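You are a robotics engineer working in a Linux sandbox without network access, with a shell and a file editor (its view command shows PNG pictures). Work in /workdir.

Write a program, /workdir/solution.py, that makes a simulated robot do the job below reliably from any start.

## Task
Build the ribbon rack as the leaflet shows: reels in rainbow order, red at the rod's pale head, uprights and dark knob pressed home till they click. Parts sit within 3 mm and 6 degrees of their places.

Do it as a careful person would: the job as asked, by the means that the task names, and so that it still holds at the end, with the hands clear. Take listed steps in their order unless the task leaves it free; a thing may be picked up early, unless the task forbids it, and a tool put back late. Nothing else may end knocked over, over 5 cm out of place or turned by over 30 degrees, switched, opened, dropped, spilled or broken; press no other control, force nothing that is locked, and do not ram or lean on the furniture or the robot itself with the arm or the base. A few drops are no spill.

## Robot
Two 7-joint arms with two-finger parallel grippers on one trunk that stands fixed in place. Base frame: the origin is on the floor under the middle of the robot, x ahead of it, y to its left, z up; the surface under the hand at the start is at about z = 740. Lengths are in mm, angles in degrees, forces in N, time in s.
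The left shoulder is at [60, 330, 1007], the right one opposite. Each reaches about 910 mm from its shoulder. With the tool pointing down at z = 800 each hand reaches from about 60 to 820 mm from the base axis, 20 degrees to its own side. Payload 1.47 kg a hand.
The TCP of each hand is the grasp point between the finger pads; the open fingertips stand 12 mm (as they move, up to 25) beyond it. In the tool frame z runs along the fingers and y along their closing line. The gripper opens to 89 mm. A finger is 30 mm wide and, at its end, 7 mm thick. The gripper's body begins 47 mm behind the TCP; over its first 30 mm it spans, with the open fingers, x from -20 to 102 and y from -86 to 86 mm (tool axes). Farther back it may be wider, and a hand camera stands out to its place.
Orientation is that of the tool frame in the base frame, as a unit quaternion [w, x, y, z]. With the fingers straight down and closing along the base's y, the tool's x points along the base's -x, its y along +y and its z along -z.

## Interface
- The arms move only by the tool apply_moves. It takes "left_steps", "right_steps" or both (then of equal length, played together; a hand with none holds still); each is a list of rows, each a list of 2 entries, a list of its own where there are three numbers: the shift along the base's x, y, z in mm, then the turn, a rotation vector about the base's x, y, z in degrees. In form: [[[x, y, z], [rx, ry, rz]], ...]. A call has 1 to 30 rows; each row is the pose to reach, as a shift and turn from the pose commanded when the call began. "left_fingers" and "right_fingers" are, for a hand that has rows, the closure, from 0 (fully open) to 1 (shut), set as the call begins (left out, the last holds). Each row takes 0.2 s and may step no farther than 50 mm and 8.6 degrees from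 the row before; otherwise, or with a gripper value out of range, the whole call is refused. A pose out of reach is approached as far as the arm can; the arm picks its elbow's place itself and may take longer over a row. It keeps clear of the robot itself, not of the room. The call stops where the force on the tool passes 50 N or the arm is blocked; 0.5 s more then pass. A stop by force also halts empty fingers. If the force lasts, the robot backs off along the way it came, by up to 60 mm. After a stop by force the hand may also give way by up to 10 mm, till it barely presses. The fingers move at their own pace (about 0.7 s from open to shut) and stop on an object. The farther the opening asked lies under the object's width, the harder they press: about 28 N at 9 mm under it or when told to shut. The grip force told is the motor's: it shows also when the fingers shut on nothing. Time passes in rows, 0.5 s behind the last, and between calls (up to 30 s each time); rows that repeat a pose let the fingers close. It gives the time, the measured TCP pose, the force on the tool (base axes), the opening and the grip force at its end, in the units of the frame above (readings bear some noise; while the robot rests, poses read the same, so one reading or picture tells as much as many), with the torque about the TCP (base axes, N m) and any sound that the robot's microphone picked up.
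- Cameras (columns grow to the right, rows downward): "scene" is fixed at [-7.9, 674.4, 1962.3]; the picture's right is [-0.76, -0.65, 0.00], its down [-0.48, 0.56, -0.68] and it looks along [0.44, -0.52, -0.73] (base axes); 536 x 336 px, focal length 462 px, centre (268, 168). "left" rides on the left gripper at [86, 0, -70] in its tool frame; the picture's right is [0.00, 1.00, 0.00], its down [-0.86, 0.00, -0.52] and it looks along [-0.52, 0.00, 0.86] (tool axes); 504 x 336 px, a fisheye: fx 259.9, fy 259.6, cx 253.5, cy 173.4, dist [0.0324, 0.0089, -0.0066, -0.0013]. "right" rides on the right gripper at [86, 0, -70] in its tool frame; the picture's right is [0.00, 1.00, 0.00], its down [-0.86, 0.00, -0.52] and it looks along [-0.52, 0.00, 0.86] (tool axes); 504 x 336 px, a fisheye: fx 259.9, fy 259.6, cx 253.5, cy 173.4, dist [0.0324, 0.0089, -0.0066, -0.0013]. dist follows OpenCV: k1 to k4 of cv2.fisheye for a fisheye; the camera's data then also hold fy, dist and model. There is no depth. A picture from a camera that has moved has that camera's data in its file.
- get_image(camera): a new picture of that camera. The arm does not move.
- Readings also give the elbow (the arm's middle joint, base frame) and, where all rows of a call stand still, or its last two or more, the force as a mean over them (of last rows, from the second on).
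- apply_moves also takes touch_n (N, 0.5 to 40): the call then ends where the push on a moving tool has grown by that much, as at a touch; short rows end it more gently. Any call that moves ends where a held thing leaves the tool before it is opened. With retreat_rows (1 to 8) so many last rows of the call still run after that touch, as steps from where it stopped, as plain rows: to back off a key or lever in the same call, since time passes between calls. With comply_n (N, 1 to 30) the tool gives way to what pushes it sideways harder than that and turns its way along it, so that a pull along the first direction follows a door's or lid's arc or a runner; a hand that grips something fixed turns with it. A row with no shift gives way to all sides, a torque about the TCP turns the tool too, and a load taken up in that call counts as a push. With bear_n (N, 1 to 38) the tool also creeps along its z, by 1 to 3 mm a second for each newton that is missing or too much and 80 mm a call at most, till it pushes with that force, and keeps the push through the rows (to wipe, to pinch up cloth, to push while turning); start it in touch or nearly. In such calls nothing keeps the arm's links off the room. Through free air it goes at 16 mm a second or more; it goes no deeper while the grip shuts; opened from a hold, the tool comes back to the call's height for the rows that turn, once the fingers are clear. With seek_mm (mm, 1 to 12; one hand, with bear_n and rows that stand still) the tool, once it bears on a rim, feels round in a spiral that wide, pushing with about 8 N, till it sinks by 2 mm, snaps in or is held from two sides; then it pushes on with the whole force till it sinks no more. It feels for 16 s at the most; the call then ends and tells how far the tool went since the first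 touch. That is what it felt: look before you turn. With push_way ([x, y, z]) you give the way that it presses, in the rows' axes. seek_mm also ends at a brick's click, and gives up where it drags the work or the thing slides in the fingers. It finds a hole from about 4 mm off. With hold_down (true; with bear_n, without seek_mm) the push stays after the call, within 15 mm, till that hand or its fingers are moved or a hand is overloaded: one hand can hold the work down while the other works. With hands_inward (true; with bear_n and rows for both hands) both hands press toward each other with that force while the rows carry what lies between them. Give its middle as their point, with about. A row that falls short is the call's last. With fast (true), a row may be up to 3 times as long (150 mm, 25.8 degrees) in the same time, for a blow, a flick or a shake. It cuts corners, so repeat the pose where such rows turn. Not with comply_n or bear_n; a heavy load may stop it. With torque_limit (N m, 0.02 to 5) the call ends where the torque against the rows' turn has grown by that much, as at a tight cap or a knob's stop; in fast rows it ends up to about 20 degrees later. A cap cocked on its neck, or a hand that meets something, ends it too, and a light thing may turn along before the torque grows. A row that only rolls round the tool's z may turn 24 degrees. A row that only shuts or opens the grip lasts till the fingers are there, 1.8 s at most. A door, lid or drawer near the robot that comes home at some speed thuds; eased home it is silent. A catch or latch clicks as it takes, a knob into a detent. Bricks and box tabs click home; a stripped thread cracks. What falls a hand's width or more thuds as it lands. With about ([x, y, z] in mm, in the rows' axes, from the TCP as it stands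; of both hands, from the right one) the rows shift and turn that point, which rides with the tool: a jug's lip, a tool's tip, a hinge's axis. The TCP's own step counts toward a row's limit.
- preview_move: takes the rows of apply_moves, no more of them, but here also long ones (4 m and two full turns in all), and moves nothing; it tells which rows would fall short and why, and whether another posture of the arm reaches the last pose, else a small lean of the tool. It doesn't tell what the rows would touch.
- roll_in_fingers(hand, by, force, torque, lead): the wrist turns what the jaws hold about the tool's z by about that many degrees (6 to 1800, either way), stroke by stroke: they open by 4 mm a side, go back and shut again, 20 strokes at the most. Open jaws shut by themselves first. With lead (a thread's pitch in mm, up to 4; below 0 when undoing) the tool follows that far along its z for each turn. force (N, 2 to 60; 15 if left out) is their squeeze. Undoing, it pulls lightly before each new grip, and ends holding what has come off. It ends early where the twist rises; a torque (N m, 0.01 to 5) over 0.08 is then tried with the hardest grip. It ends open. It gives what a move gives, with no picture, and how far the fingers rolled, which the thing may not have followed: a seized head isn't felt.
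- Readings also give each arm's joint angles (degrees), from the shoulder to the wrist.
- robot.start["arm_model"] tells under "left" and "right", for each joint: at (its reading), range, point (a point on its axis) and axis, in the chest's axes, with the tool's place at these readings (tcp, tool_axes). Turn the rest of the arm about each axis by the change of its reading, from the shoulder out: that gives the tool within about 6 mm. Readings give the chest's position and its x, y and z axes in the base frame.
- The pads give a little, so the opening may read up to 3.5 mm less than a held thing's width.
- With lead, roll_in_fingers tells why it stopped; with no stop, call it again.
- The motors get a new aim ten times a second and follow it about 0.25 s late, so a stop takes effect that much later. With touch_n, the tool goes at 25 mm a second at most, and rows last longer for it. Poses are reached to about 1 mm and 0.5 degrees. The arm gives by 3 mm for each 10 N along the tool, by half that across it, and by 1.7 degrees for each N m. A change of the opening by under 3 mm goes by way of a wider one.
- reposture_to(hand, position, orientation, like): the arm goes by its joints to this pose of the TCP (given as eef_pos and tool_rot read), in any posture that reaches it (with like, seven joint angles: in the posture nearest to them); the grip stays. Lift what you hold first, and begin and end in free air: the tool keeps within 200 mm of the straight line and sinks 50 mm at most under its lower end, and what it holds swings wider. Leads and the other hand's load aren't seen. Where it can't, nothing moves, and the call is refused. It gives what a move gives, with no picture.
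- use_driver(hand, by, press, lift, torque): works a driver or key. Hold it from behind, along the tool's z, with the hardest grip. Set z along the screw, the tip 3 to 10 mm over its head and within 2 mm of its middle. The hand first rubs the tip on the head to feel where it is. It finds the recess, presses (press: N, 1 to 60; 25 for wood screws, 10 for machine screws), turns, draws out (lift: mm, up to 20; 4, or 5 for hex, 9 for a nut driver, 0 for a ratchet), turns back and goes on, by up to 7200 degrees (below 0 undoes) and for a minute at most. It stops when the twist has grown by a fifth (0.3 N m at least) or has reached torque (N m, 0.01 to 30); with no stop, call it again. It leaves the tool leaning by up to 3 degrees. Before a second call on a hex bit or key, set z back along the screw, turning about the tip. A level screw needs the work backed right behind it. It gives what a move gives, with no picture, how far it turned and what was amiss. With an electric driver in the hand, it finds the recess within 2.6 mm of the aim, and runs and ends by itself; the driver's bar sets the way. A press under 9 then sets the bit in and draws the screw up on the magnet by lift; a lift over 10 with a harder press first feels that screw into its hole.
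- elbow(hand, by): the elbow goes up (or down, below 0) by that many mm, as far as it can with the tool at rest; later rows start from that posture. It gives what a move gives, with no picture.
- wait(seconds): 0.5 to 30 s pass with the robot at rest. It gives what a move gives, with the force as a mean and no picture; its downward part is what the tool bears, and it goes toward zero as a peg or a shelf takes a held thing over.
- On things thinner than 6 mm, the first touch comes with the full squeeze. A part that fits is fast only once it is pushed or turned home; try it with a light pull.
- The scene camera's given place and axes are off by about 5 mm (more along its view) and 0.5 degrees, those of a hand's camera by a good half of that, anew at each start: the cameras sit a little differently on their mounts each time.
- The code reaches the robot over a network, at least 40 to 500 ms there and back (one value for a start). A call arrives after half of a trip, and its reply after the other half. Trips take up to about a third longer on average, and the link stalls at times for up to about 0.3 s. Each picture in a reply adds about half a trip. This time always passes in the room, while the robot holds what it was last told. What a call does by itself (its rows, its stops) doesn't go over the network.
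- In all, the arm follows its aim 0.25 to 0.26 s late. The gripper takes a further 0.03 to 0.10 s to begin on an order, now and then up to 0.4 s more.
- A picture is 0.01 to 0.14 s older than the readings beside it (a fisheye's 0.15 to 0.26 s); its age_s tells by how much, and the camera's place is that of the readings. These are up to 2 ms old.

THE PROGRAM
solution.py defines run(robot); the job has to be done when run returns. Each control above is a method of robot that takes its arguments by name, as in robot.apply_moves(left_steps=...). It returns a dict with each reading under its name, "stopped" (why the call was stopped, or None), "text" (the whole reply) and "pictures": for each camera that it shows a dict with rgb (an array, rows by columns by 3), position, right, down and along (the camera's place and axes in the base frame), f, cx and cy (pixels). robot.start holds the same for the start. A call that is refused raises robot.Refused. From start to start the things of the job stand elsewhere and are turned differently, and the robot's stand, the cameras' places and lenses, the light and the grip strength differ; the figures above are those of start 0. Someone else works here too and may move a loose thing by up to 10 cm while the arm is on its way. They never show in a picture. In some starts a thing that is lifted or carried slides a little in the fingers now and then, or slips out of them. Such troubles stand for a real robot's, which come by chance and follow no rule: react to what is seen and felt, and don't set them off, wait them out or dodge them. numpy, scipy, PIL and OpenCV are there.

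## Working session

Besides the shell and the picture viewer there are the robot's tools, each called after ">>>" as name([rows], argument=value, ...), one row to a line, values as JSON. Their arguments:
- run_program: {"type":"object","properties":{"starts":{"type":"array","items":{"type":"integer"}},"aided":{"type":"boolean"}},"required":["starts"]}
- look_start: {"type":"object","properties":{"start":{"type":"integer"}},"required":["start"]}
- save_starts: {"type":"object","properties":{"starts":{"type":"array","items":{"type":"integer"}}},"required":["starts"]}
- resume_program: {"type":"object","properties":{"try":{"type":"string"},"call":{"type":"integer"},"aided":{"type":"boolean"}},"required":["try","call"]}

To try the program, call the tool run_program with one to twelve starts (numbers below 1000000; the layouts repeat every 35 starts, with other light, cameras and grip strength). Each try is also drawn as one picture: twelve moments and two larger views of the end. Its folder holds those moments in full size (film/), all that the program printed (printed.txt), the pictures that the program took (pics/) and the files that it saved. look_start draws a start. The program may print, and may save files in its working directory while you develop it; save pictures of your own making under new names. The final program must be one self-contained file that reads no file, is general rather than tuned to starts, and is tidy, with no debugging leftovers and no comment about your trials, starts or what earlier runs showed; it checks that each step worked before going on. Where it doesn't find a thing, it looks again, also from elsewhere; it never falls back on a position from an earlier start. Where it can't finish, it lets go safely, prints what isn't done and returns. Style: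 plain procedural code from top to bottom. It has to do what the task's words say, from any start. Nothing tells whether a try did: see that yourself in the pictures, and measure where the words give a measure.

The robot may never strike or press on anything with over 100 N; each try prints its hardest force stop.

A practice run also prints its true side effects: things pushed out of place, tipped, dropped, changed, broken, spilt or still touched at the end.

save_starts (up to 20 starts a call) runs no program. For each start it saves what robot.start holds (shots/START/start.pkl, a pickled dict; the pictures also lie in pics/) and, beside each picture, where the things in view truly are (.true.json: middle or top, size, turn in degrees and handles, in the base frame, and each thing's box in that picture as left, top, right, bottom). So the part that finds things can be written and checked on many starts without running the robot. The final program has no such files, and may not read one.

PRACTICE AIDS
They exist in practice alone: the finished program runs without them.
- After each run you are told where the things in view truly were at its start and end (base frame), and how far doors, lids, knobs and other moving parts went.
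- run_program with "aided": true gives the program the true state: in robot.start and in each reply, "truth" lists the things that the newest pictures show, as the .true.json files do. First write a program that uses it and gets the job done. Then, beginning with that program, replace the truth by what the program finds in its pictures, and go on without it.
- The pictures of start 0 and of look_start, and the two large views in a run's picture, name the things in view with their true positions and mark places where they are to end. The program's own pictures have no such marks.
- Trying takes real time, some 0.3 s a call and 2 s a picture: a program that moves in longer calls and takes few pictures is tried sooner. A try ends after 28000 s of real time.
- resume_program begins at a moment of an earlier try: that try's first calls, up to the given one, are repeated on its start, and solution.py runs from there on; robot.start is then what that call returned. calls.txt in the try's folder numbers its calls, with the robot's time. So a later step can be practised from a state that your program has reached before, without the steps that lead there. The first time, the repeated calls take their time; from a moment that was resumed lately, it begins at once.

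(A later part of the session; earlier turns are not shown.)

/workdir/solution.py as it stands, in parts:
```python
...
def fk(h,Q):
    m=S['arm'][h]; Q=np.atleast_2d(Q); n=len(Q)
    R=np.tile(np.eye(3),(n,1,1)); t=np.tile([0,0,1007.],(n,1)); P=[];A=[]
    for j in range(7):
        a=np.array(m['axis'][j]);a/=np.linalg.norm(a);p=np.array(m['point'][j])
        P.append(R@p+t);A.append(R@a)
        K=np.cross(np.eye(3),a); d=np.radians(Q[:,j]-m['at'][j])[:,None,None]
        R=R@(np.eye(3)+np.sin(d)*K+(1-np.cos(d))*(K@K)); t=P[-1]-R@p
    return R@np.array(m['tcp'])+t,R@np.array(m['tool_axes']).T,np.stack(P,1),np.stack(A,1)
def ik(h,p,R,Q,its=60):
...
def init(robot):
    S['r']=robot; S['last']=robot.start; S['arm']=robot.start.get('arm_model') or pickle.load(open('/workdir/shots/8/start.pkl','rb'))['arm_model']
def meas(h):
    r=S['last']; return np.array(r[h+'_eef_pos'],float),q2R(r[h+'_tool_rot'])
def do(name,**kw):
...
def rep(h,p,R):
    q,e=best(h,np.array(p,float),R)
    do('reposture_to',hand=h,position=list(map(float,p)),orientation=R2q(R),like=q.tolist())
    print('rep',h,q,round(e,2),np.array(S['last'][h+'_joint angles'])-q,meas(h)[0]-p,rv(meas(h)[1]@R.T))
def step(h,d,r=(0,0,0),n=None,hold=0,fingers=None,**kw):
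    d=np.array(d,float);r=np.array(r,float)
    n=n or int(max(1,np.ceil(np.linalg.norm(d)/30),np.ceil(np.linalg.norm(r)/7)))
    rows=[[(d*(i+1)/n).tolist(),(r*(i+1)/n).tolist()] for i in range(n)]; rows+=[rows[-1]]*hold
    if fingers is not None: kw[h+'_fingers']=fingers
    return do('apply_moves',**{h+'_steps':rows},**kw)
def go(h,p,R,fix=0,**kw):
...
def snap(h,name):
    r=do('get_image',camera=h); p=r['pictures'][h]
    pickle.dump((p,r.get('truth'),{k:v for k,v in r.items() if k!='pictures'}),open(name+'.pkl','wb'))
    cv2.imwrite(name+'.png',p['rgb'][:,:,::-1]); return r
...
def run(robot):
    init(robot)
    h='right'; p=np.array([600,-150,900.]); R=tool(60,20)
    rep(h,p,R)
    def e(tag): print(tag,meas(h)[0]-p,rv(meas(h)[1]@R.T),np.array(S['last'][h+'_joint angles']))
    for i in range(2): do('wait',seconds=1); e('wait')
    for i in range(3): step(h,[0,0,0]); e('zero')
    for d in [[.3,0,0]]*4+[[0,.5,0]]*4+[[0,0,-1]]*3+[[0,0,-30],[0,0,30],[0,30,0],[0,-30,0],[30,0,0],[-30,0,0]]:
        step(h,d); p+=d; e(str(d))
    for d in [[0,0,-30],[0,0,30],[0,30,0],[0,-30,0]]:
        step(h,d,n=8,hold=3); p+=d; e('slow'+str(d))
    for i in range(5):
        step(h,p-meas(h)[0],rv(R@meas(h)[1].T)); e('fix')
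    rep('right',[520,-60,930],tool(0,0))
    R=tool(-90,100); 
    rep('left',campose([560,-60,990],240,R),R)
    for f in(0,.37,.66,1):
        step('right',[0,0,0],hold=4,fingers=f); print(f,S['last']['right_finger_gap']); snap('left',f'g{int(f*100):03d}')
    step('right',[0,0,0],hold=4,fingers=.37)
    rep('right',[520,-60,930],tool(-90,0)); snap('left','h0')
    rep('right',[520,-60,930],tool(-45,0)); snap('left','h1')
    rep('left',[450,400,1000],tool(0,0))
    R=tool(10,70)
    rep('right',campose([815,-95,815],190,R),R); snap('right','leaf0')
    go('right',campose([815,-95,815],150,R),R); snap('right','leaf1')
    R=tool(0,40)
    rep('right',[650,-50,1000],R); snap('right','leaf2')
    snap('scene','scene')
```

View /workdir/v/a.png

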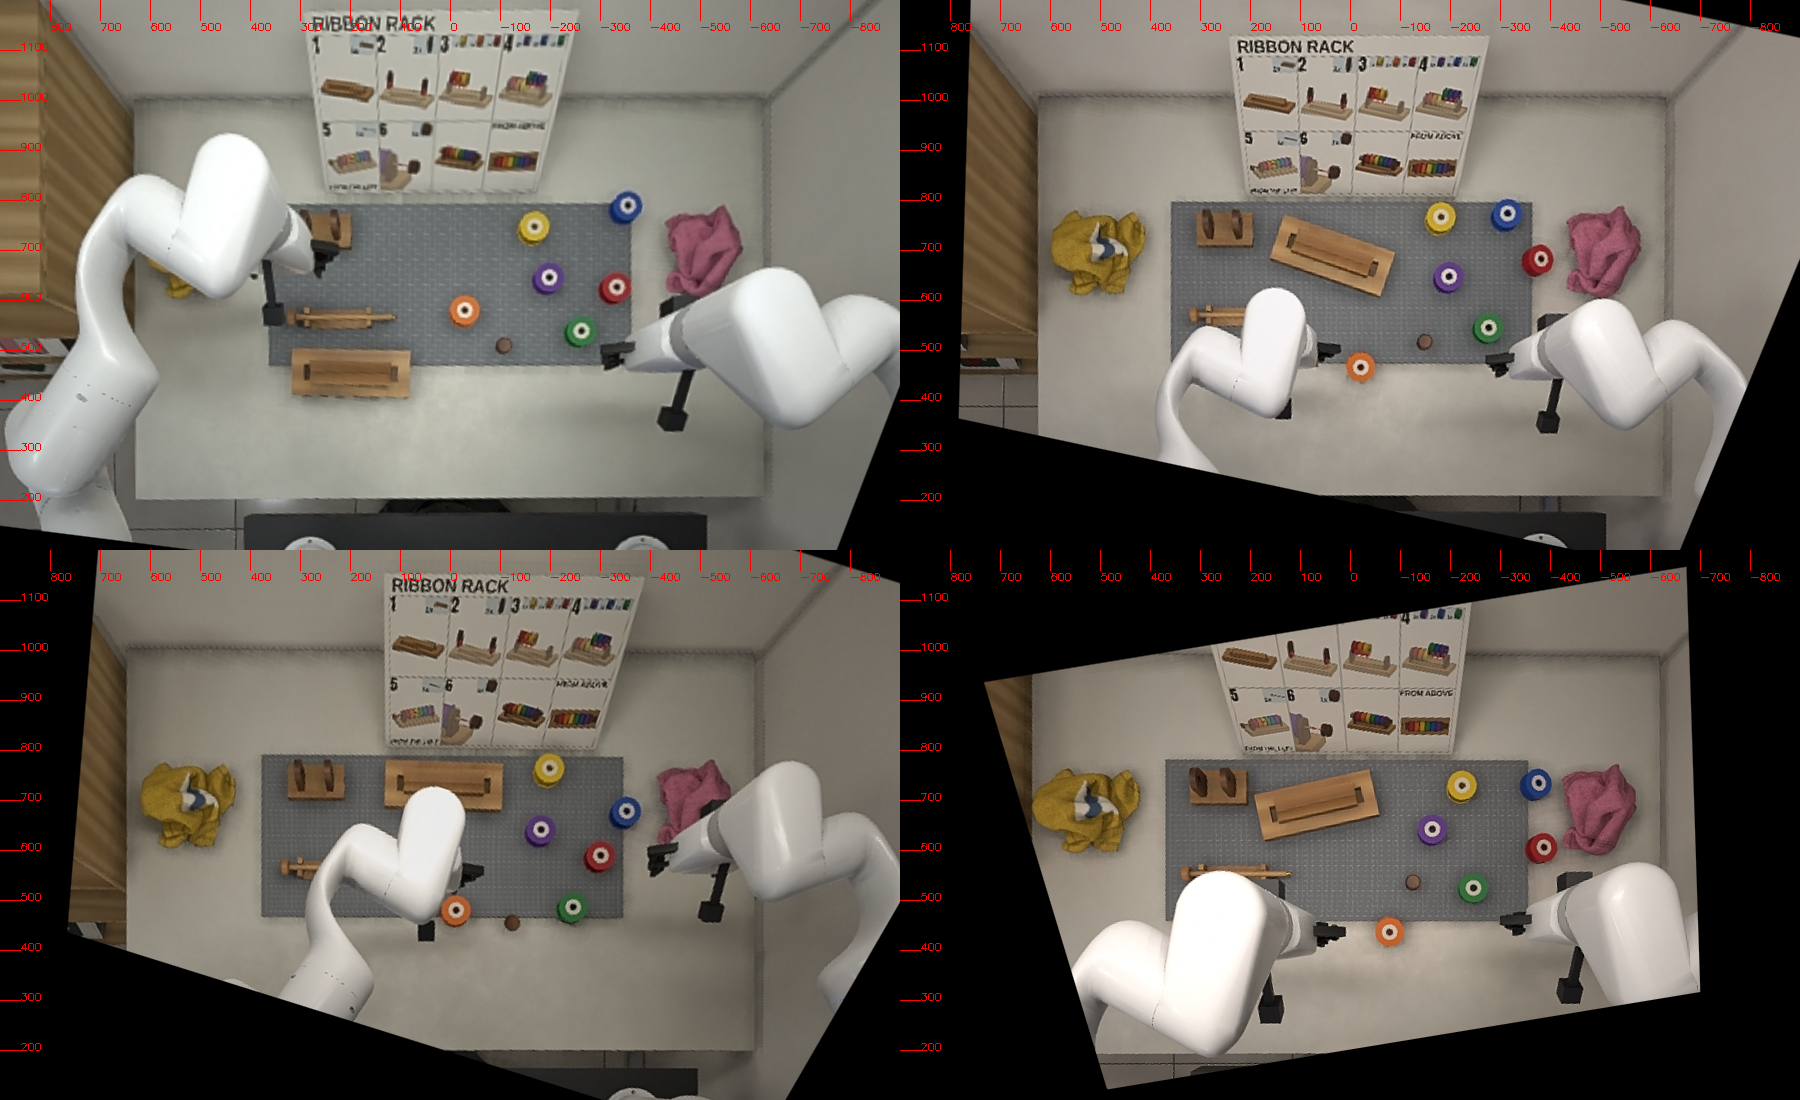

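```bash
mkdir -p /workdir/src; cd /workdir; cat > src/a_shapes.py <<'E'
"""Builds the ribbon rack of the leaflet: base, uprights, reels, rod, knob.

The parts are found by fitting their shapes to the pictures of the hand cameras.
Lengths are in mm, angles in degrees; a pose is a 4 x 4 matrix in the base frame.
The own frame of every part has x along the rod, toward the rod's head, and z up.
"""
import cv2
import numpy as np
from scipy.spatial.transform import Rotation

X, Y, Z = np.eye(3)
HANDS = ("left", "right")
RAINBOW = ("red", "orange", "yellow", "green", "blue", "purple")

TABLE_Z = 740.0
BOARD_THICK = 8.7
PLATE_TOP = 20.0        # heights above the foot of the rack's base
AXIS_HEIGHT = 59.0
SLOT_X = 85.0           # from the middle of the base to each upright
REEL_PITCH = 26.0
ROD_LENGTH = 194.5      # from under the head to the end of the brass tip
OPEN = 89.0

WORLD = {}              # name -> thing: its kind, its colour and its pose
ROBOT = {}              # the link, the last readings and what is known of each hand


class Trouble(Exception):
    """A step did not work; the text says which."""


# ---------------------------------------------------------------- poses

def pose(place=(0, 0, 0), axes=np.eye(3)):
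    T = np.eye(4)
    T[:3, :3], T[:3, 3] = axes, place
    return T


def twist(vector):
    return Rotation.from_rotvec(vector, degrees=True).as_matrix()


def turn(axis, angle):
    return pose(axes=twist(np.asarray(axis, float) * angle))


def turn_between(T, goal):
    """The rotation vector, in the base frame, that takes T's axes to the goal's."""
    return Rotation.from_matrix(goal[:3, :3] @ T[:3, :3].T).as_rotvec(degrees=True)


def inverse(T):
    return pose(-T[:3, 3] @ T[:3, :3], T[:3, :3].T)


def carry(T, points):
    return np.asarray(points, float) @ T[:3, :3].T + T[:3, 3]


def shifted(T, shift):
    return pose(T[:3, 3] + shift, T[:3, :3])


def length(vectors):
    return np.linalg.norm(vectors, axis=-1)


def unit(vectors):
    return vectors / (length(vectors)[..., None] + 1e-12)


def angle_between(a, b):
    return np.degrees(np.arccos(np.clip(unit(a) @ unit(b), -1, 1)))


def heading(vector):
    return np.degrees(np.arctan2(vector[1], vector[0]))


def pointing(azimuth, tilt, camera_under=False):
    """Tool axes that point down, raised by tilt toward the azimuth."""
    down = pose(axes=np.diag([1.0, -1.0, -1.0]))
    return turn(Z, azimuth) @ turn(Y, -tilt) @ down @ turn(Z, 180 * camera_under)


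# ---------------------------------------------------------------- solids

def block(x, y, z, cuts=(), radius=0.0):
    """A convex solid: a box, less what lies beyond the cuts and a radius round the x axis."""
    box = np.sort(np.array([x, y, z], float))
    planes = [np.r_[sign * axis, sign * box[i, (sign + 1) // 2]]
              for i, axis in enumerate((X, Y, Z)[:1 if radius else 3]) for sign in (-1, 1)]
    planes += [np.r_[unit(np.array(n, float)), unit(np.array(n, float)) @ at] for n, at in cuts]
    return {"planes": np.array(planes), "radius": radius, "box": box}


def drum(x, radius):
    return block(x, (-radius, radius), (-radius, radius), radius=radius)


SOLIDS = {
    "board": [block((-360, 360), (-160, 160), (-BOARD_THICK, 0))],
    "table": [block((-630, 630), (-380, 420), (-60, -BOARD_THICK))],
    "leaflet": [block((-213, 213), (-380, -168), (-9, 260), [((0, 265, 193), (0, -168, -9))])],
    "walls": [block((-900, 900), (-600, -375), (-700, 900)), block((-900, -625), (-600, 900), (-700, 900)),
              block((630, 900), (-600, 120), (-700, 420))],
    "base": [block((-115, 115), (-45, 45), (0, PLATE_TOP))]
            + [block((-78, 78), (0, 22 * s), (PLATE_TOP - 1, 39), [((0, -s, 1.85), (0, 0, 26.9))]) for s in (-1, 1)],
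    "holder": [block((-55, 55), (-32, 32), (0, 18))],
    "cradle": [block((-65, 65), (-18, 18), (0, 6))]
              + [block((53 * s, 65 * s), (-18, 18), (0, 20)) for s in (-1, 1)]
              + [block((53 * s, 65 * s), (6 * t, 18 * t), (0, 27)) for s in (-1, 1) for t in (-1, 1)],
    "upright": [drum((-6, 6), 21), block((-6, 6), (-21, 21), (-39, 0)), block((-6, 6), (-15, 15), (-54, -38))],
    "reel": [drum((-12.5, -10.7), 28), drum((10.7, 12.5), 28), drum((-11, 11), 26)],
    "rod": [drum((0, 16), 13), drum((2, 13), 15), drum((-184.5, 0), 5), drum((-ROD_LENGTH, -184), 3)],
    "knob": [drum((-9, 9), 12.4), drum((-5.5, 8.5), 15)],
}


def thing(kind, T, colour=None):
    colours = {"board": "grey", "upright": "walnut", "knob": "walnut"}
    return {"kind": kind, "T": T, "colour": colour or colours.get(kind, "wood"), "solids": SOLIDS[kind]}


def finger_reach(gap):
    """How far the fingertips stand beyond the TCP; they swing on links of 55 mm."""
    return np.sqrt(55.0 ** 2 - (35.5 - (OPEN - gap) / 2) ** 2) - 30.0


def finger_solids(gap):
    tip, pad = finger_reach(gap), gap / 2
    return [block((-15, 15), (s * pad, s * (pad + thick)), (tip - 46, tip - short))
            for s in (-1, 1) for thick, short in ((7, 0), (13, 14))]


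def hand_solids(gap):
    """The links of the fingers, the gripper's body and the camera on its stalk."""
    tip, pad, knuckle = finger_reach(gap), gap / 2, 86 - 0.3 * (OPEN - gap)
    links = [block((-14, 14), (s * pad, s * knuckle), (-70, tip - 30), [((0, s, 1), (0, s * knuckle, -46))])
             for s in (-1, 1)]
    body = block((-38, 38), (-54, 54), (-155, -43), [((s, 0, 0.16), (24 * s, 0, -43)) for s in (-1, 1)])
    camera = block((73, 112), (-16, 16), (-102, -63), [((-0.52, 0, 0.86), (86, 0, -70)), ((0.86, 0, 0.52), (102, 0, -64))])
    return links + [body, camera, block((-59, -30), (-22, 22), (-118, -77)), block((35, 80), (-8, 8), (-128, -92))]


def depth(solid, points):
    """The distance of points from a solid; below 0 inside it."""
    beyond = points @ solid["planes"][:, :3].T - solid["planes"][:, 3]
    if solid["radius"]:
        beyond = np.c_[beyond, length(points[:, 1:]) - solid["radius"]]
    return length(np.maximum(beyond, 0)) + np.minimum(beyond.max(1), 0)


def bounds(solids):
    boxes = np.array([solid["box"] for solid in solids])
    return boxes[:, :, 0].min(0), boxes[:, :, 1].max(0)


def distance(points, things, horizon=200.0):
    """The distance of each point from the nearest of the things, up to the horizon."""
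    nearest = np.full(len(points), horizon)
    for item in things:
        local = carry(inverse(item["T"]), points)
        low, high = bounds(item["solids"])
        near = np.flatnonzero(((local > low - horizon) & (local < high + horizon)).all(1))
        for solid in item["solids"] if len(near) else ():
            nearest[near] = np.minimum(nearest[near], depth(solid, local[near]))
    return nearest


def skin(solids, spacing=9.0):
    """Points spread over the surfaces of solids."""
    found = []
    for solid in solids:
        lines = [np.linspace(a, b, 2 + int((b - a) / spacing)) for a, b in solid["box"]]
        points = np.stack(np.meshgrid(*lines), -1).reshape(-1, 3)
        if solid["radius"]:
            points[:, 1:] *= np.minimum(1, solid["radius"] / (length(points[:, 1:]) + 1e-9))[:, None]
        for plane in solid["planes"][6:]:
            points -= np.outer(np.maximum(points @ plane[:3] - plane[3], 0), plane[:3])
        found.append(points[np.abs(depth(solid, points)) < 0.5])
    return np.concatenate(found)


def first_hit(origin, rays, things, swell=0.0):
    """The multiple of each ray from the origin at which it first meets one of the things."""
    first = np.full(len(rays), np.inf)
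    for item in things:
        start, ways = carry(inverse(item["T"]), origin), rays @ item["T"][:3, :3]
        for solid in item["solids"]:
            normals, offsets = solid["planes"][:, :3], solid["planes"][:, 3]
            rate = ways @ normals.T + 1e-12
            at = (offsets + swell - normals @ start) / rate
            enter, leave = np.where(rate < 0, at, 0).max(1), np.where(rate > 0, at, np.inf).min(1)
            if solid["radius"]:
                a, b = (ways[:, 1:] ** 2).sum(1) + 1e-12, ways[:, 1:] @ start[1:]
                root = np.sqrt(np.maximum(b * b - a * (start[1:] @ start[1:] - (solid["radius"] + swell) ** 2), 0))
                enter, leave = np.maximum(enter, (-b - root) / a), np.minimum(leave, (-b + root) / a)
            first = np.where((enter < leave) & (leave > 0), np.minimum(first, enter), first)
    return first


# ---------------------------------------------------------------- edges, as points with tangents

def line(a, b, spacing=4.0):
    a, b = np.array(a, float), np.array(b, float)
    count = max(2, int(length(b - a) / spacing))
    return np.c_[a + np.outer((np.arange(count) + 0.5) / count, b - a), np.tile(unit(b - a), (count, 1))]


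def circle(x, radius, span=360, spacing=3.5):
    count = max(8, int(radius * np.radians(span) / spacing))
    angles = np.radians(span) * (np.arange(count) + 0.5) / count
    cos, sin = np.cos(angles), np.sin(angles)
    return np.c_[0 * cos + x, radius * cos, radius * sin, 0 * cos, -sin, cos]


def flanks(eye, x, radius, spacing=2.5):
    """The two lines along which a drum turns away from the eye."""
    away = max(length(eye[1:]), radius + 1e-6)
    toward = np.r_[0, eye[1:]] / away
    side = np.cross(X, toward) * radius * np.sqrt(1 - (radius / away) ** 2)
    return [line(X * x[0] + rim, X * x[1] + rim, spacing) for rim in toward * radius ** 2 / away + np.outer((-1, 1), side)]


def frame(x, y, z, spacing=4.0):
    corners = [(x[0], y[0], z), (x[1], y[0], z), (x[1], y[1], z), (x[0], y[1], z)]
    return [line(corners[i - 1], corners[i], spacing) for i in range(4)]


def edges(kind, eye):
    """The edges of a part that a camera at eye, in the part's frame, may see."""
    both = [(s, t) for s in (-1, 1) for t in (-1, 1)]
    if kind == "board":
        found = frame((-360, 360), (-160, 160), 0, 12)
    elif kind == "holder":
        found = frame((-55, 55), (-32, 32), 0) + frame((-55, 55), (-32, 32), 18)
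    elif kind == "cradle":
        found = frame((-65, 65), (-18, 18), 0)
        found += sum((frame((53 * s, 65 * s), (6 * t, 18 * t), 27) for s, t in both), [])
    elif kind == "base":
        found = frame((-115, 115), (-45, 45), 0, 8) + frame((-115, 115), (-45, 45), PLATE_TOP)
        for s in (-1, 1):
            found += frame((78.7 * s, 91.3 * s), (-15.3, 15.3), PLATE_TOP, 3)
            found += [line((-78, 22 * s, z), (78, 22 * s, z), 10) for z in (PLATE_TOP, 38.8)]
        for s, t in both:
            found += [line((78 * s, 0, 26.9), (78 * s, 22 * t, 38.8)), line((115 * s, 45 * t, 0), (115 * s, 45 * t, PLATE_TOP))]
    elif kind == "upright":
        found = [circle(6 * s, 21, 180, 2.5) for s in (-1, 1)] + [rim for rim in flanks(eye, (-6, 6), 21, 1.5) if rim[0, 2] > 0]
        for s, t in both:
            outline = [(21, 0), (21, -39), (15, -39), (15, -54), (0, -54)]
            found += [line((6 * s, a[0] * t, a[1]), (6 * s, b[0] * t, b[1]), 2.5) for a, b in zip(outline, outline[1:])]
            found.append(line((0, 21 * t, -39), (6 * s, 21 * t, -39), 1.5))
            found.append(line((0, 15 * t, -54), (6 * s, 15 * t, -54), 1.5))
    elif kind == "reel":
        side = np.sign(eye[0])
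        found = [circle(12.5 * side, 28), circle(12.5 * side, 15.15), circle(-12.5 * side, 28)]
        found += flanks(eye, (-10, 10), 26)
    elif kind == "rod":
        found = flanks(eye, (-182, -2), 5, 4) + flanks(eye, (2.5, 12.5), 15, 1.5) + flanks(eye, (-192.5, -185), 3, 1)
        found += [circle(0, 13), circle(16, 13), circle(-184.5, 4.3, spacing=1.5), circle(-ROD_LENGTH, 1.8, spacing=0.8)]
    else:
        found = [circle(-9, 12.4, spacing=2), circle(-5.5, 15, spacing=2), circle(8.5, 15, spacing=2)]
        found += flanks(eye, (-5, 8), 15, 2)
    return np.concatenate(found)

E
cat > src/b_vision.py <<'E'

# ---------------------------------------------------------------- pictures

# Hue and its tolerance in the plane of log(red/green) and log(green/blue); least and most strength.
TINTS = {"red": (-5, 13, 0.55, 9), "orange": (54, 14, 0.68, 9), "yellow": (83, 13, 0.55, 9),
         "green": (146, 30, 0.35, 9), "blue": (-123, 25, 0.3, 9), "purple": (-64, 22, 0.45, 9),
         "wood": (56, 16, 0.25, 0.72), "walnut": (35, 17, 0.17, 0.65)}
FREE = (30, 30, 30, 20, 20, 20)             # how far a fit may shift and turn a thing, along its own axes
LEVEL = (30, 30, 3, 0.001, 0.001, 20)
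FIXED = (0.001,) * 6


def make_view(hand, picture, tool, gap):
    """A picture in neutral colours, with the camera's and the tool's pose."""
    rgb = np.asarray(picture["rgb"], np.float32)
    top, bottom = rgb.max(2), rgb.min(2)
    plain = (top - bottom < 0.3 * top) & (top > 50) & (top < 250)
    rgb = rgb / (np.median(rgb[plain], 0) if plain.any() else np.float32(150))
    red, green, blue = cv2.split(rgb)
    logs = np.log(cv2.GaussianBlur(rgb, (0, 0), 0.7) + 0.03)
    warm, yellow = logs[..., 0] - logs[..., 1], logs[..., 1] - logs[..., 2]
    axes = Rotation.from_matrix(np.array([picture[k] for k in ("right", "down", "along")]).T).as_matrix()
    return {"hand": hand, "eye": pose(picture["position"], axes), "tool": tool,
            "focal": np.array([picture["f"], picture.get("fy", picture["f"])]),
            "centre": np.array([picture["cx"], picture["cy"]]), "dist": np.array(picture["dist"]),
            "size": np.array(rgb.shape[1::-1]), "light": logs.max(2),
            "contrast": cv2.merge([(red + green + blue) / 3, 1.5 * (red - green), 1.5 * (green - blue)]),
            "hue": np.degrees(np.arctan2(yellow, warm)), "strength": np.hypot(warm, yellow),
            "hand shape": {"T": tool, "solids": finger_solids(gap) + hand_solids(gap)[:3]}}


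def camera(view):
    return view["eye"] @ ROBOT[view["hand"]]["mount"]


def bend(view, angle):
    return angle * np.polyval(np.r_[view["dist"][::-1], 1], angle ** 2)


def project(view, points):
    local = carry(inverse(camera(view)), points)
    off_axis = np.arctan2(length(local[..., :2]), local[..., 2])
    bent = np.where(off_axis < 1.3, bend(view, off_axis), 3.0)
    return unit(local[..., :2]) * bent[..., None] * view["focal"] + view["centre"]


def rays_of(view, pixels):
    flat = (pixels - view["centre"]) / view["focal"]
    angles = np.linspace(0, 1.35, 200)
    off_axis = np.interp(length(flat), bend(view, angles), angles)
    return np.c_[unit(flat) * np.sin(off_axis)[:, None], np.cos(off_axis)] @ camera(view)[:3, :3].T


def in_picture(view, pixels):
    return ((pixels > 3) & (pixels < view["size"] - 4)).all(-1) & (length(pixels - view["centre"]) < 285)


def sample(image, pixels):
    """The picture's values at a table of pixels."""
    return cv2.remap(image, pixels.astype(np.float32), None, cv2.INTER_LINEAR, borderMode=cv2.BORDER_REPLICATE)


def tint(view, colour):
    """1 where the picture has that colour, else 0; the label of a reel counts as its colour."""
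    if colour not in view:
        if colour == "grey":
            mask = (view["strength"] < 0.2) & (view["light"] > -1.2)
            plain = view["light"][mask]
            mask &= view["light"] < np.percentile(plain, 90) - 0.3
        elif colour == "any":
            mask = (view["strength"] > 0.4) & (view["light"] > -1.6)
        else:
            hue, tolerance, least, most = TINTS[colour]
            mask = (np.abs((view["hue"] - hue + 180) % 360 - 180) < tolerance)
            mask &= (view["strength"] > least) & (view["strength"] < most)
            if colour == "walnut":
                dark = (view["light"] < -0.75) & (np.abs(view["hue"] - 45) < 25) & (view["strength"] > least)
                mask = (mask | dark) & (view["light"] < 0) & (view["light"] > -2.2)
        mask = cv2.morphologyEx(mask.astype(np.uint8), cv2.MORPH_OPEN, np.ones((2, 2), np.uint8), anchor=(0, 0))
        if colour in RAINBOW:
            for outline in cv2.findContours(mask, cv2.RETR_EXTERNAL, cv2.CHAIN_APPROX_SIMPLE)[0]:
                cv2.fillConvexPoly(mask, cv2.convexHull(outline), 1)
        view[colour] = mask.astype(np.float32)
    return view[colour]


def in_sight(view, points, blockers):
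    eye = camera(view)[:3, 3]
    return ((first_hit(eye, points - eye, blockers, -0.2) > 1)
            & (first_hit(eye, points - eye, [view["hand shape"]], 2.0) > 1))


def neighbours(item, without=()):
    """The known things that may hide a part of this one."""
    return [other for name, other in WORLD.items() if name not in without and other is not item
            and other["kind"] not in ("table", "walls", "leaflet", "heap", "board")
            and length(other["T"][:3, 3] - item["T"][:3, 3]) < (450 if item["kind"] == "board" else 240)]


# ---------------------------------------------------------------- fitting shapes to pictures

def find_edges(view, pixels, normals, reach):
    """How far along each normal the picture has an edge, and how strong that is."""
    steps = np.arange(-reach - 1.5, reach + 1.51, 0.25)
    values = sample(view["contrast"], pixels[:, None] + normals[:, None] * steps[:, None])
    slope, steps = length(values[:, 8:] - values[:, :-8]), steps[4:-4]
    peaks = np.zeros_like(slope)
    peaks[:, 1:-1] = slope[:, 1:-1] * ((slope[:, 1:-1] >= slope[:, :-2]) & (slope[:, 1:-1] >= slope[:, 2:]))
    best = np.argmax(peaks * np.exp(-0.5 * (steps / reach) ** 2), 1)
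    weights = np.exp(-0.5 * ((steps - steps[best][:, None]) / 0.8) ** 2) * slope ** 4 + 1e-30
    return weights @ steps / weights.sum(1), peaks[np.arange(len(best)), best]


def match_edges(view, item, blockers, reach):
    """The visible edge points of a thing, their pixels per mm, misses in pixels and weights."""
    found = edges(item["kind"], carry(inverse(item["T"]), camera(view)[:3, 3]))
    points, tangents = carry(item["T"], found[:, :3]), found[:, 3:] @ item["T"][:3, :3].T
    keep = in_picture(view, project(view, points))
    keep[keep] = in_sight(view, points[keep], [item] + blockers)
    points, tangents = points[keep], tangents[keep]
    if not len(points):
        return points, points, np.zeros(0), np.zeros(0)
    pixels = project(view, points)
    rates = np.stack([project(view, points + 0.1 * axis) - pixels for axis in (X, Y, Z)], -1) * 10
    normals = unit(np.einsum("nij,nj->ni", rates, tangents))[:, ::-1] * (1, -1)
    misses, strength = find_edges(view, pixels, normals, reach)
    return points, np.einsum("ni,nij->nj", normals, rates), misses, np.clip((strength - 0.04) / 0.16, 0, 1)


def fit(views, items, slacks, reaches=(6, 4, 3, 2, 1.5, 1.5), without=(), calibrate=False):
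    """Moves the things, and with calibrate the camera on its mount, till edges and pictures agree."""
    hand = ROBOT[views[0]["hand"]]
    count = 6 * len(items) + 6
    stiffness = np.r_[np.concatenate(slacks), (6, 6, 8, 1, 1, 1) if calibrate else FIXED] ** -2.0
    moved = np.zeros(count)
    for reach in reaches:
        rows, misses, weights = [], [], []
        for view in views:
            for i, item in enumerate(items):
                points, rates, miss, weight = match_edges(view, item, neighbours(item, without), reach)
                row = np.zeros((len(points), count))
                for first, T, sign in ((6 * i, item["T"], 1), (count - 6, camera(view), -1)):
                    own = sign * rates @ T[:3, :3]
                    row[:, first:first + 6] = np.c_[own, np.radians(np.cross(carry(inverse(T), points), own))]
                rows.append(row)
                misses.append(miss)
                weights.append(weight)
        rows, misses, weights = map(np.concatenate, (rows, misses, weights))
        step = np.zeros(count)
        for spread in (reach, reach / 2, reach / 4, reach / 5):
            trust = rows.T * weights / (1 + ((misses - rows @ step) / spread) ** 2) ** 2
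            step = np.linalg.solve(trust @ rows + np.diag(stiffness), trust @ misses - stiffness * moved)
        moved += step
        for item, own in zip(items, step.reshape(-1, 6)):
            item["T"] = item["T"] @ pose(own[:3], twist(own[3:]))
        if calibrate:
            hand["mount"] = hand["mount"] @ pose(step[-6:-3], twist(step[-3:]))


def edge_score(views, item, without=()):
    """The share of a thing's visible edges that the pictures show where they belong."""
    matches = [match_edges(view, item, neighbours(item, without), 2) for view in views]
    misses, weights = (np.concatenate([match[k] for match in matches]) for k in (2, 3))
    return float((weights * np.exp(-0.5 * (misses / 0.6) ** 2)).sum() / (len(misses) + 10))


def colour_score(view, item, without=()):
    """How well a thing's outline covers its colour, and the shift in mm that would improve on it."""
    low, high = bounds(item["solids"])
    corners = np.stack(np.meshgrid(*np.c_[low - 8, (low + high) / 2, high + 8]), -1).reshape(-1, 3)
    corners = np.clip(project(view, carry(item["T"], corners)), 0, view["size"] - 1).astype(int)
    low, high = corners.min(0), corners.max(0) + 1
    stride = 1 + int(np.sqrt(np.prod(high - low)) / 70)
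    grid = np.stack(np.meshgrid(*(np.arange(a, b, stride) for a, b in zip(low, high))), -1)
    pixels, eye = grid.reshape(-1, 2), camera(view)[:3, 3]
    rays = rays_of(view, pixels)
    hit = first_hit(eye, rays, [item])
    far = length(item["T"][:3, 3] - eye)
    others = np.minimum(first_hit(eye, rays, neighbours(item, without), 1.0), first_hit(eye, rays, [view["hand shape"]], 2.0))
    inside = np.isfinite(hit)
    size = 1 + 2 * int(np.ceil(7 * view["focal"][0] / far / stride))
    around = cv2.dilate(inside.reshape(grid.shape[:2]).astype(np.uint8), np.ones((size, size), np.uint8)).ravel() > 0
    around &= in_picture(view, pixels) & (others >= hit)
    coloured = around & (tint(view, item["colour"])[pixels[:, 1], pixels[:, 0]] > 0)
    inside &= around
    if inside.sum() < 12 or coloured.sum() < 6:
        return 0.0, np.zeros(3)
    shift = far * (rays[coloured].mean(0) - rays[inside].mean(0))
    sight = unit(item["T"][:3, 3] - eye)
    return (inside & coloured).sum() / (inside | coloured).sum(), shift - sight * shift[2] / min(sight[2], -0.3)


def quality(views, item, without=()):
    """How sure it is that the thing is where its pose says, from 0 to 1."""
    return float(np.sqrt(max(colour_score(view, item, without)[0] for view in views) * edge_score(views, item, without)))


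def seen_share(view, item, without=()):
    points = carry(item["T"], skin(item["solids"], 12))
    return (in_picture(view, project(view, points)) & in_sight(view, points, neighbours(item, without))).mean()


# ---------------------------------------------------------------- finding things

def ground_height(place):
    """The height of the board or the table under a place."""
    board = WORLD["board"]["T"]
    on_board = (np.abs(carry(inverse(board), place)[:2]) < (360, 160)).all()
    return board[2, 3] - (0 if on_board else BOARD_THICK)


def plan_view(views, colour, height, cell, hidden_by):
    """A map from above of where that colour is at that height; gives the map and its places."""
    places = np.stack(np.meshgrid(np.arange(200, 1060, cell), np.arange(-720, 780, cell), height, indexing="ij"), -1)[:, :, 0]
    total, count = np.zeros(places.shape[:2]), np.zeros(places.shape[:2])
    for view in views:
        pixels, eye = project(view, places), camera(view)[:3, 3]
        seen = in_picture(view, pixels)
        seen[seen] = first_hit(eye, places[seen] - eye, hidden_by + [view["hand shape"]], 3.0) > 1
        weight = seen * ((eye[2] - height) / length(places - eye) ** 2) ** 3
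        total += weight * sample(tint(view, colour), pixels)
        count += weight
    return (total / (count + 1e-30)).astype(np.float32), places


def likely_places(views, item, stances, hidden_by, count, cell=4.0):
    """The poses, of those stances, whose footprints best fit the colour map."""
    points = skin(item["solids"], cell / 2 if item["kind"] != "board" else cell)
    radius = int(length(points).max() / cell) + 6
    found, maps = [], {}
    for stance in stances:
        body = carry(stance, points)
        height = 4 * round(0.25 * (0.3 * body[:, 2].min() + 0.7 * body[:, 2].max()))
        if height not in maps:
            maps[height] = plan_view(views, item["colour"], height, cell, hidden_by)
        colours, places = maps[height]
        foot = np.zeros((2 * radius + 1,) * 2, np.uint8)
        foot[tuple((np.round(body[:, :2] / cell).astype(int) + radius).T)] = 1
        foot = cv2.morphologyEx(foot, cv2.MORPH_CLOSE, np.ones((3, 3), np.uint8))
        ring = cv2.dilate(foot, np.ones((9, 9), np.uint8)) - cv2.dilate(foot, np.ones((3, 3), np.uint8))
        scores = cv2.filter2D(colours, -1, foot / foot.sum() - 0.8 * ring / ring.sum(), borderType=cv2.BORDER_CONSTANT)
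        peaks = np.argwhere((scores > 0.25) & (scores >= cv2.dilate(scores, np.ones((11, 11), np.uint8))))
        found += [(scores[i, j], shifted(stance, places[i, j] * (1, 1, 0))) for i, j in peaks]
    chosen = []
    for _, T in sorted(found, key=lambda entry: -entry[0]):
        if len(chosen) < count and all(length(T[:3, 3] - other[:3, 3]) > 15 or length(turn_between(T, other)) > 25 for other in chosen):
            chosen.append(T)
    return chosen


def stances_of(kind):
    """The ways in which a part can lie on a level surface."""
    def all_round(T, step, span=360):
        return [turn(Z, angle) @ T for angle in range(0, span, step)]

    if kind == "board":
        return [turn(Z, 90 + angle) for angle in range(-12, 13, 2)]
    if kind in ("base", "holder", "cradle"):
        return all_round(pose(), 5, 180)
    if kind == "reel":
        return [pose((0, 0, 12.5)) @ turn(Y, 90)] + all_round(pose((0, 0, 28)), 20, 180)
    if kind == "knob":
        return [pose((0, 0, 9)) @ turn(Y, 90)] + all_round(pose((0, 0, 15)), 30)
    if kind == "rod":
        return all_round(pose((0, 0, 14.9)) @ turn(Y, -3.1), 4)
    return all_round(pose((0, 0, 6)) @ turn(Y, 90), 12) + all_round(pose((0, 0, 21)) @ turn(X, 90), 15)


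def settle_fit(views, item, without):
    """Refines a rough pose; tries the tilts that a part may have on the board's edge, too."""
    views = [view for view in views if seen_share(view, item, without) > 0.3]
    if not views:
        return 0.0
    views = sorted(views, key=lambda view: length(camera(view)[:3, 3] - item["T"][:3, 3]))[:3]
    starts = [item["T"]]
    local = carry(inverse(WORLD["board"]["T"]), item["T"][:3, 3])
    tilt, span = {"reel": (14, 30), "knob": (24, 16), "base": (8, 60)}.get(item["kind"], (0, 0))
    for axis, edge in ((0, 360), (1, 160)):
        if abs(abs(local[axis]) - edge) < span + 5:
            hinge = np.cross(Z, WORLD["board"]["T"][:3, axis] * np.sign(local[axis]))
            place = np.r_[item["T"][:2, 3], item["T"][2, 3] - ground_height(item["T"][:3, 3]) + WORLD["board"]["T"][2, 3] - 3]
            starts.append(pose(place, twist(hinge * tilt) @ item["T"][:3, :3]))
    results = []
    for start in starts:
        item["T"] = start
        for _ in range(3 if item["kind"] in ("reel", "knob") else 0):
            item["T"] = shifted(item["T"], colour_score(views[0], item, without)[1])
        slack = (10, 10, 10, 6, 6, 6) if len(views) > 1 or len(starts) > 1 else (5, 5, 5, 1, 1, 1)
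        fit(views, [item], [slack], (4, 3, 2, 1.5, 1.5) if item["kind"] in ("reel", "knob") else (8, 6, 4, 3, 2, 1.5), without)
        results.append((quality(views, item, without), item["T"]))
    score, item["T"] = max(results, key=lambda result: result[0])
    return score


def search(views, name, kind, colour=None, extra=()):
    """Looks for a loose part all over the table; gives its thing, or None."""
    hidden_by = [other for key, other in WORLD.items() if key != name and other["kind"] not in ("board", "table", "heap")]
    item = thing(kind, pose(), colour)
    level = WORLD["board"]["T"][2, 3]
    stances = [shifted(T, Z * level) for T in stances_of(kind)] + list(extra)
    best = (0.45, None)
    for T in likely_places(views, item, stances, hidden_by, 5, 4.0 if kind == "base" else 3.0):
        item["T"] = shifted(T, Z * (ground_height(T[:3, 3]) - level))
        best = max(best, (settle_fit(views, item, [name]), item["T"]), key=lambda result: result[0])
        if best[0] > 0.8:
            break
    return None if best[1] is None else thing(kind, best[1], colour)


def set_room(board):
    """The table, the leaflet and the walls go with the board."""
    WORLD["board"] = board
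    for kind in ("table", "leaflet", "walls"):
        WORLD[kind] = thing(kind, board["T"])


def find_board(views):
    board = thing("board", pose())
    stances = [shifted(T, Z * (TABLE_Z + BOARD_THICK)) for T in stances_of("board")]
    for board["T"] in likely_places(views, board, stances, [], 2, 6.0):
        fit(views, [board], [(30, 30, 1, 0.001, 0.001, 5)], (10, 7, 5, 3, 2))
        if edge_score(views, board) > 0.2:
            return board
    return None


def find_heaps(views):
    """Other things beside the board, such as cloth, as columns that hold all that is coloured there."""
    board = WORLD["board"]["T"]
    known = [item for item in WORLD.values() if item["kind"] not in ("board", "table", "heap")]
    cells = np.stack(np.meshgrid(np.arange(-600, 601, 30), np.arange(-345, 390, 30), np.arange(10, 111, 20), indexing="ij"), -1)
    points = carry(board, cells.reshape(-1, 3))
    filled, looks = distance(points, known, 40.0) > 14, np.zeros(len(points))
    for view in views:
        pixels, eye = project(view, points), camera(view)[:3, 3]
        seen = in_picture(view, pixels) & (first_hit(eye, points - eye, [view["hand shape"]], 4.0) > 1)
        wide = cv2.morphologyEx(tint(view, "any"), cv2.MORPH_CLOSE, np.ones((17, 17), np.uint8))
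        filled &= ~seen | (sample(cv2.dilate(wide, np.ones((5, 5), np.uint8)), pixels[None])[0] > 0.5)
        looks += seen & np.isinf(first_hit(eye, points - eye, [item for item in known if item["kind"] != "walls"], 8.0))
    filled = (filled & (looks > 0)).reshape(cells.shape[:3])
    filled &= (np.abs(cells[..., 0]) > 375) & filled[:, :, :1]
    columns = [block((x - 15, x + 15), (y - 15, y + 15), (-10, cells[i, j, filled[i, j], 2].max() + 5))
               for i, j in np.argwhere(filled.any(2)) for x, y in [cells[i, j, 0, :2]]]
    for side in (-1, 1):
        solids = [column for column in columns if column["box"][0, 0] * side > 0]
        if solids:
            WORLD["heap %d" % side] = {"kind": "heap", "T": board, "colour": "any", "solids": solids}

E
cat > src/c_arm.py <<'E'

# ---------------------------------------------------------------- the arms' postures

SEEDS = np.array([[swing, 15, -swing / 2, 110, roll, 55, spin]
                  for swing in (-35, 10, 45) for roll, spin in ((-70, -60), (-70, 90), (0, 0), (70, -90), (70, 60))], float)
ARM_RADII = np.array([75, 60, 62, 68, 72, 48, 48, 52, 55.0])


def arm_pose(hand, joints):
    """The tool's place and axes, and the joints' points and axes, for rows of joint angles."""
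    model = ROBOT["model"][hand]
    R = np.tile(ROBOT["chest"][:3, :3], (len(joints), 1, 1))
    shift = np.tile(ROBOT["chest"][:3, 3], (len(joints), 1))
    points, axes = [], []
    for axis, point, angle in zip(unit(np.array(model["axis"])), model["point"], np.radians(joints - model["at"]).T):
        points.append(R @ point + shift)
        axes.append(R @ axis)
        cross = np.cross(np.eye(3), axis)
        R = R @ (np.eye(3) + np.multiply.outer(np.sin(angle), cross) + np.multiply.outer(1 - np.cos(angle), cross @ cross))
        shift = points[-1] - R @ point
    return R @ model["tcp"] + shift, R @ np.array(model["tool_axes"]).T, np.stack(points, 1), np.stack(axes, 1)


def solve_arm(hand, goals, joints, rounds=40):
    """Joint angles that reach the goals, from those given on; and by how much each misses."""
    low, high = np.array(ROBOT["model"][hand]["range"]).T
    for i in range(rounds):
        place, R, points, axes = arm_pose(hand, joints)
        miss = np.c_[(goals[:, :3, 3] - place) / 300, Rotation.from_matrix(goals[:, :3, :3] @ R.transpose(0, 2, 1)).as_rotvec()]
        rates = np.concatenate([np.cross(axes, place[:, None] - points) / 300, axes], 2)
        damping = np.eye(6) * (1e-2 if i < rounds // 2 else 2e-4)
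        step = (rates @ np.linalg.solve(rates.transpose(0, 2, 1) @ rates + damping, miss[..., None]))[..., 0]
        step *= np.minimum(1, 0.35 / (np.abs(step).max(1, keepdims=True) + 1e-9))
        joints = np.clip(joints + np.degrees(step), low + 5, high - 5)
    return joints, 300 * length(miss)


def arm_balls(hand, joints):
    """The middles of the balls of ARM_RADII that hold the arm from the elbow to the gripper."""
    place, R, points, _ = arm_pose(hand, joints)
    elbow, wrist = points[:, 3], points[:, 5]
    return np.stack([elbow + share * (wrist - elbow) for share in (0, 0.3, 0.55, 0.8, 1)]
                    + [place - back * R[:, :, 2] for back in (165, 205, 245, 275)], 1)


def obstacles(without=()):
    return [item for name, item in WORLD.items() if name not in without]


def arm_room(hand, joints, without=()):
    """The least gap between the arm and the things, or the other arm, for rows of joint angles."""
    balls = arm_balls(hand, joints)
    room = (distance(balls.reshape(-1, 3), obstacles(without), 140.0).reshape(balls.shape[:2]) - ARM_RADII).min(1)
    other = HANDS[hand == "left"]
    theirs = np.r_[arm_balls(other, joints_of(other)[None])[0], carry(tool_of(other), [(0, 0, -100), (90, 0, -80)])]
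    apart = length(balls[:, :, None] - theirs) - ARM_RADII[:, None] - np.r_[ARM_RADII, 75, 30]
    return np.minimum(room, apart.min((1, 2)))


def posture_cost(hand, joints, without=()):
    """Low for a high elbow, a bent arm, joints far from their ends and room all round."""
    low, high = np.array(ROBOT["model"][hand]["range"]).T
    spare = np.minimum(joints - low, high - joints)
    points = arm_pose(hand, joints)[2]
    shoulder, elbow, wrist = points[:, 0], points[:, 3], points[:, 5]
    swivel = np.degrees(np.arcsin(np.abs((unit(np.cross(Z, wrist - shoulder)) * unit(np.cross(
        unit(wrist - shoulder), np.cross(elbow - shoulder, unit(wrist - shoulder))))).sum(1)).clip(0, 1)))
    room = arm_room(hand, joints, without)
    return (swivel / 12 + (np.maximum(0, 30 - spare) ** 2).sum(1) / 60 + np.maximum(0, 62 - joints[:, 3]) ** 2 / 50
            + np.maximum(0, joints[:, 3] - 145) / 3 + np.maximum(0, 25 - joints[:, 5]) / 10
            + np.maximum(0, shoulder[:, 2] + 80 - elbow[:, 2]) / 15 + np.abs(joints[:, [2, 4, 6]]).sum(1) / 150
            + np.maximum(0, 40 - room) ** 2 / 100 + 1000 * (room < 0))


def postures(hand, goals, without=()):
    """The best joint angles for each goal, and their costs; over 1000 where there are none."""
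    goals = np.array(goals)
    joints, miss = solve_arm(hand, np.repeat(goals, len(SEEDS), 0), np.tile(SEEDS, (len(goals), 1)))
    costs = np.full(len(joints), 2000.0)
    if (miss < 1).any():
        costs[miss < 1] = posture_cost(hand, joints[miss < 1], without)
    best = costs.reshape(len(goals), -1).argmin(1) + len(SEEDS) * np.arange(len(goals))
    return joints[best], costs[best]


def hand_room(tools, gap, without=()):
    """The least gaps of the fingers, and of the rest of the hand, to the things, for tool poses."""
    tools = np.array(tools)
    rooms = []
    for points in (skin(finger_solids(gap), 6), skin(hand_solids(gap), 13)):
        placed = np.einsum("nij,kj->nki", tools[:, :3, :3], points) + tools[:, None, :3, 3]
        rooms.append(distance(placed.reshape(-1, 3), obstacles(without), 30.0).reshape(len(tools), -1).min(1))
    return rooms


# ---------------------------------------------------------------- moving

def call(name, **arguments):
    reply = getattr(ROBOT["link"], name)(**arguments)
    if "left_eef_pos" in reply:
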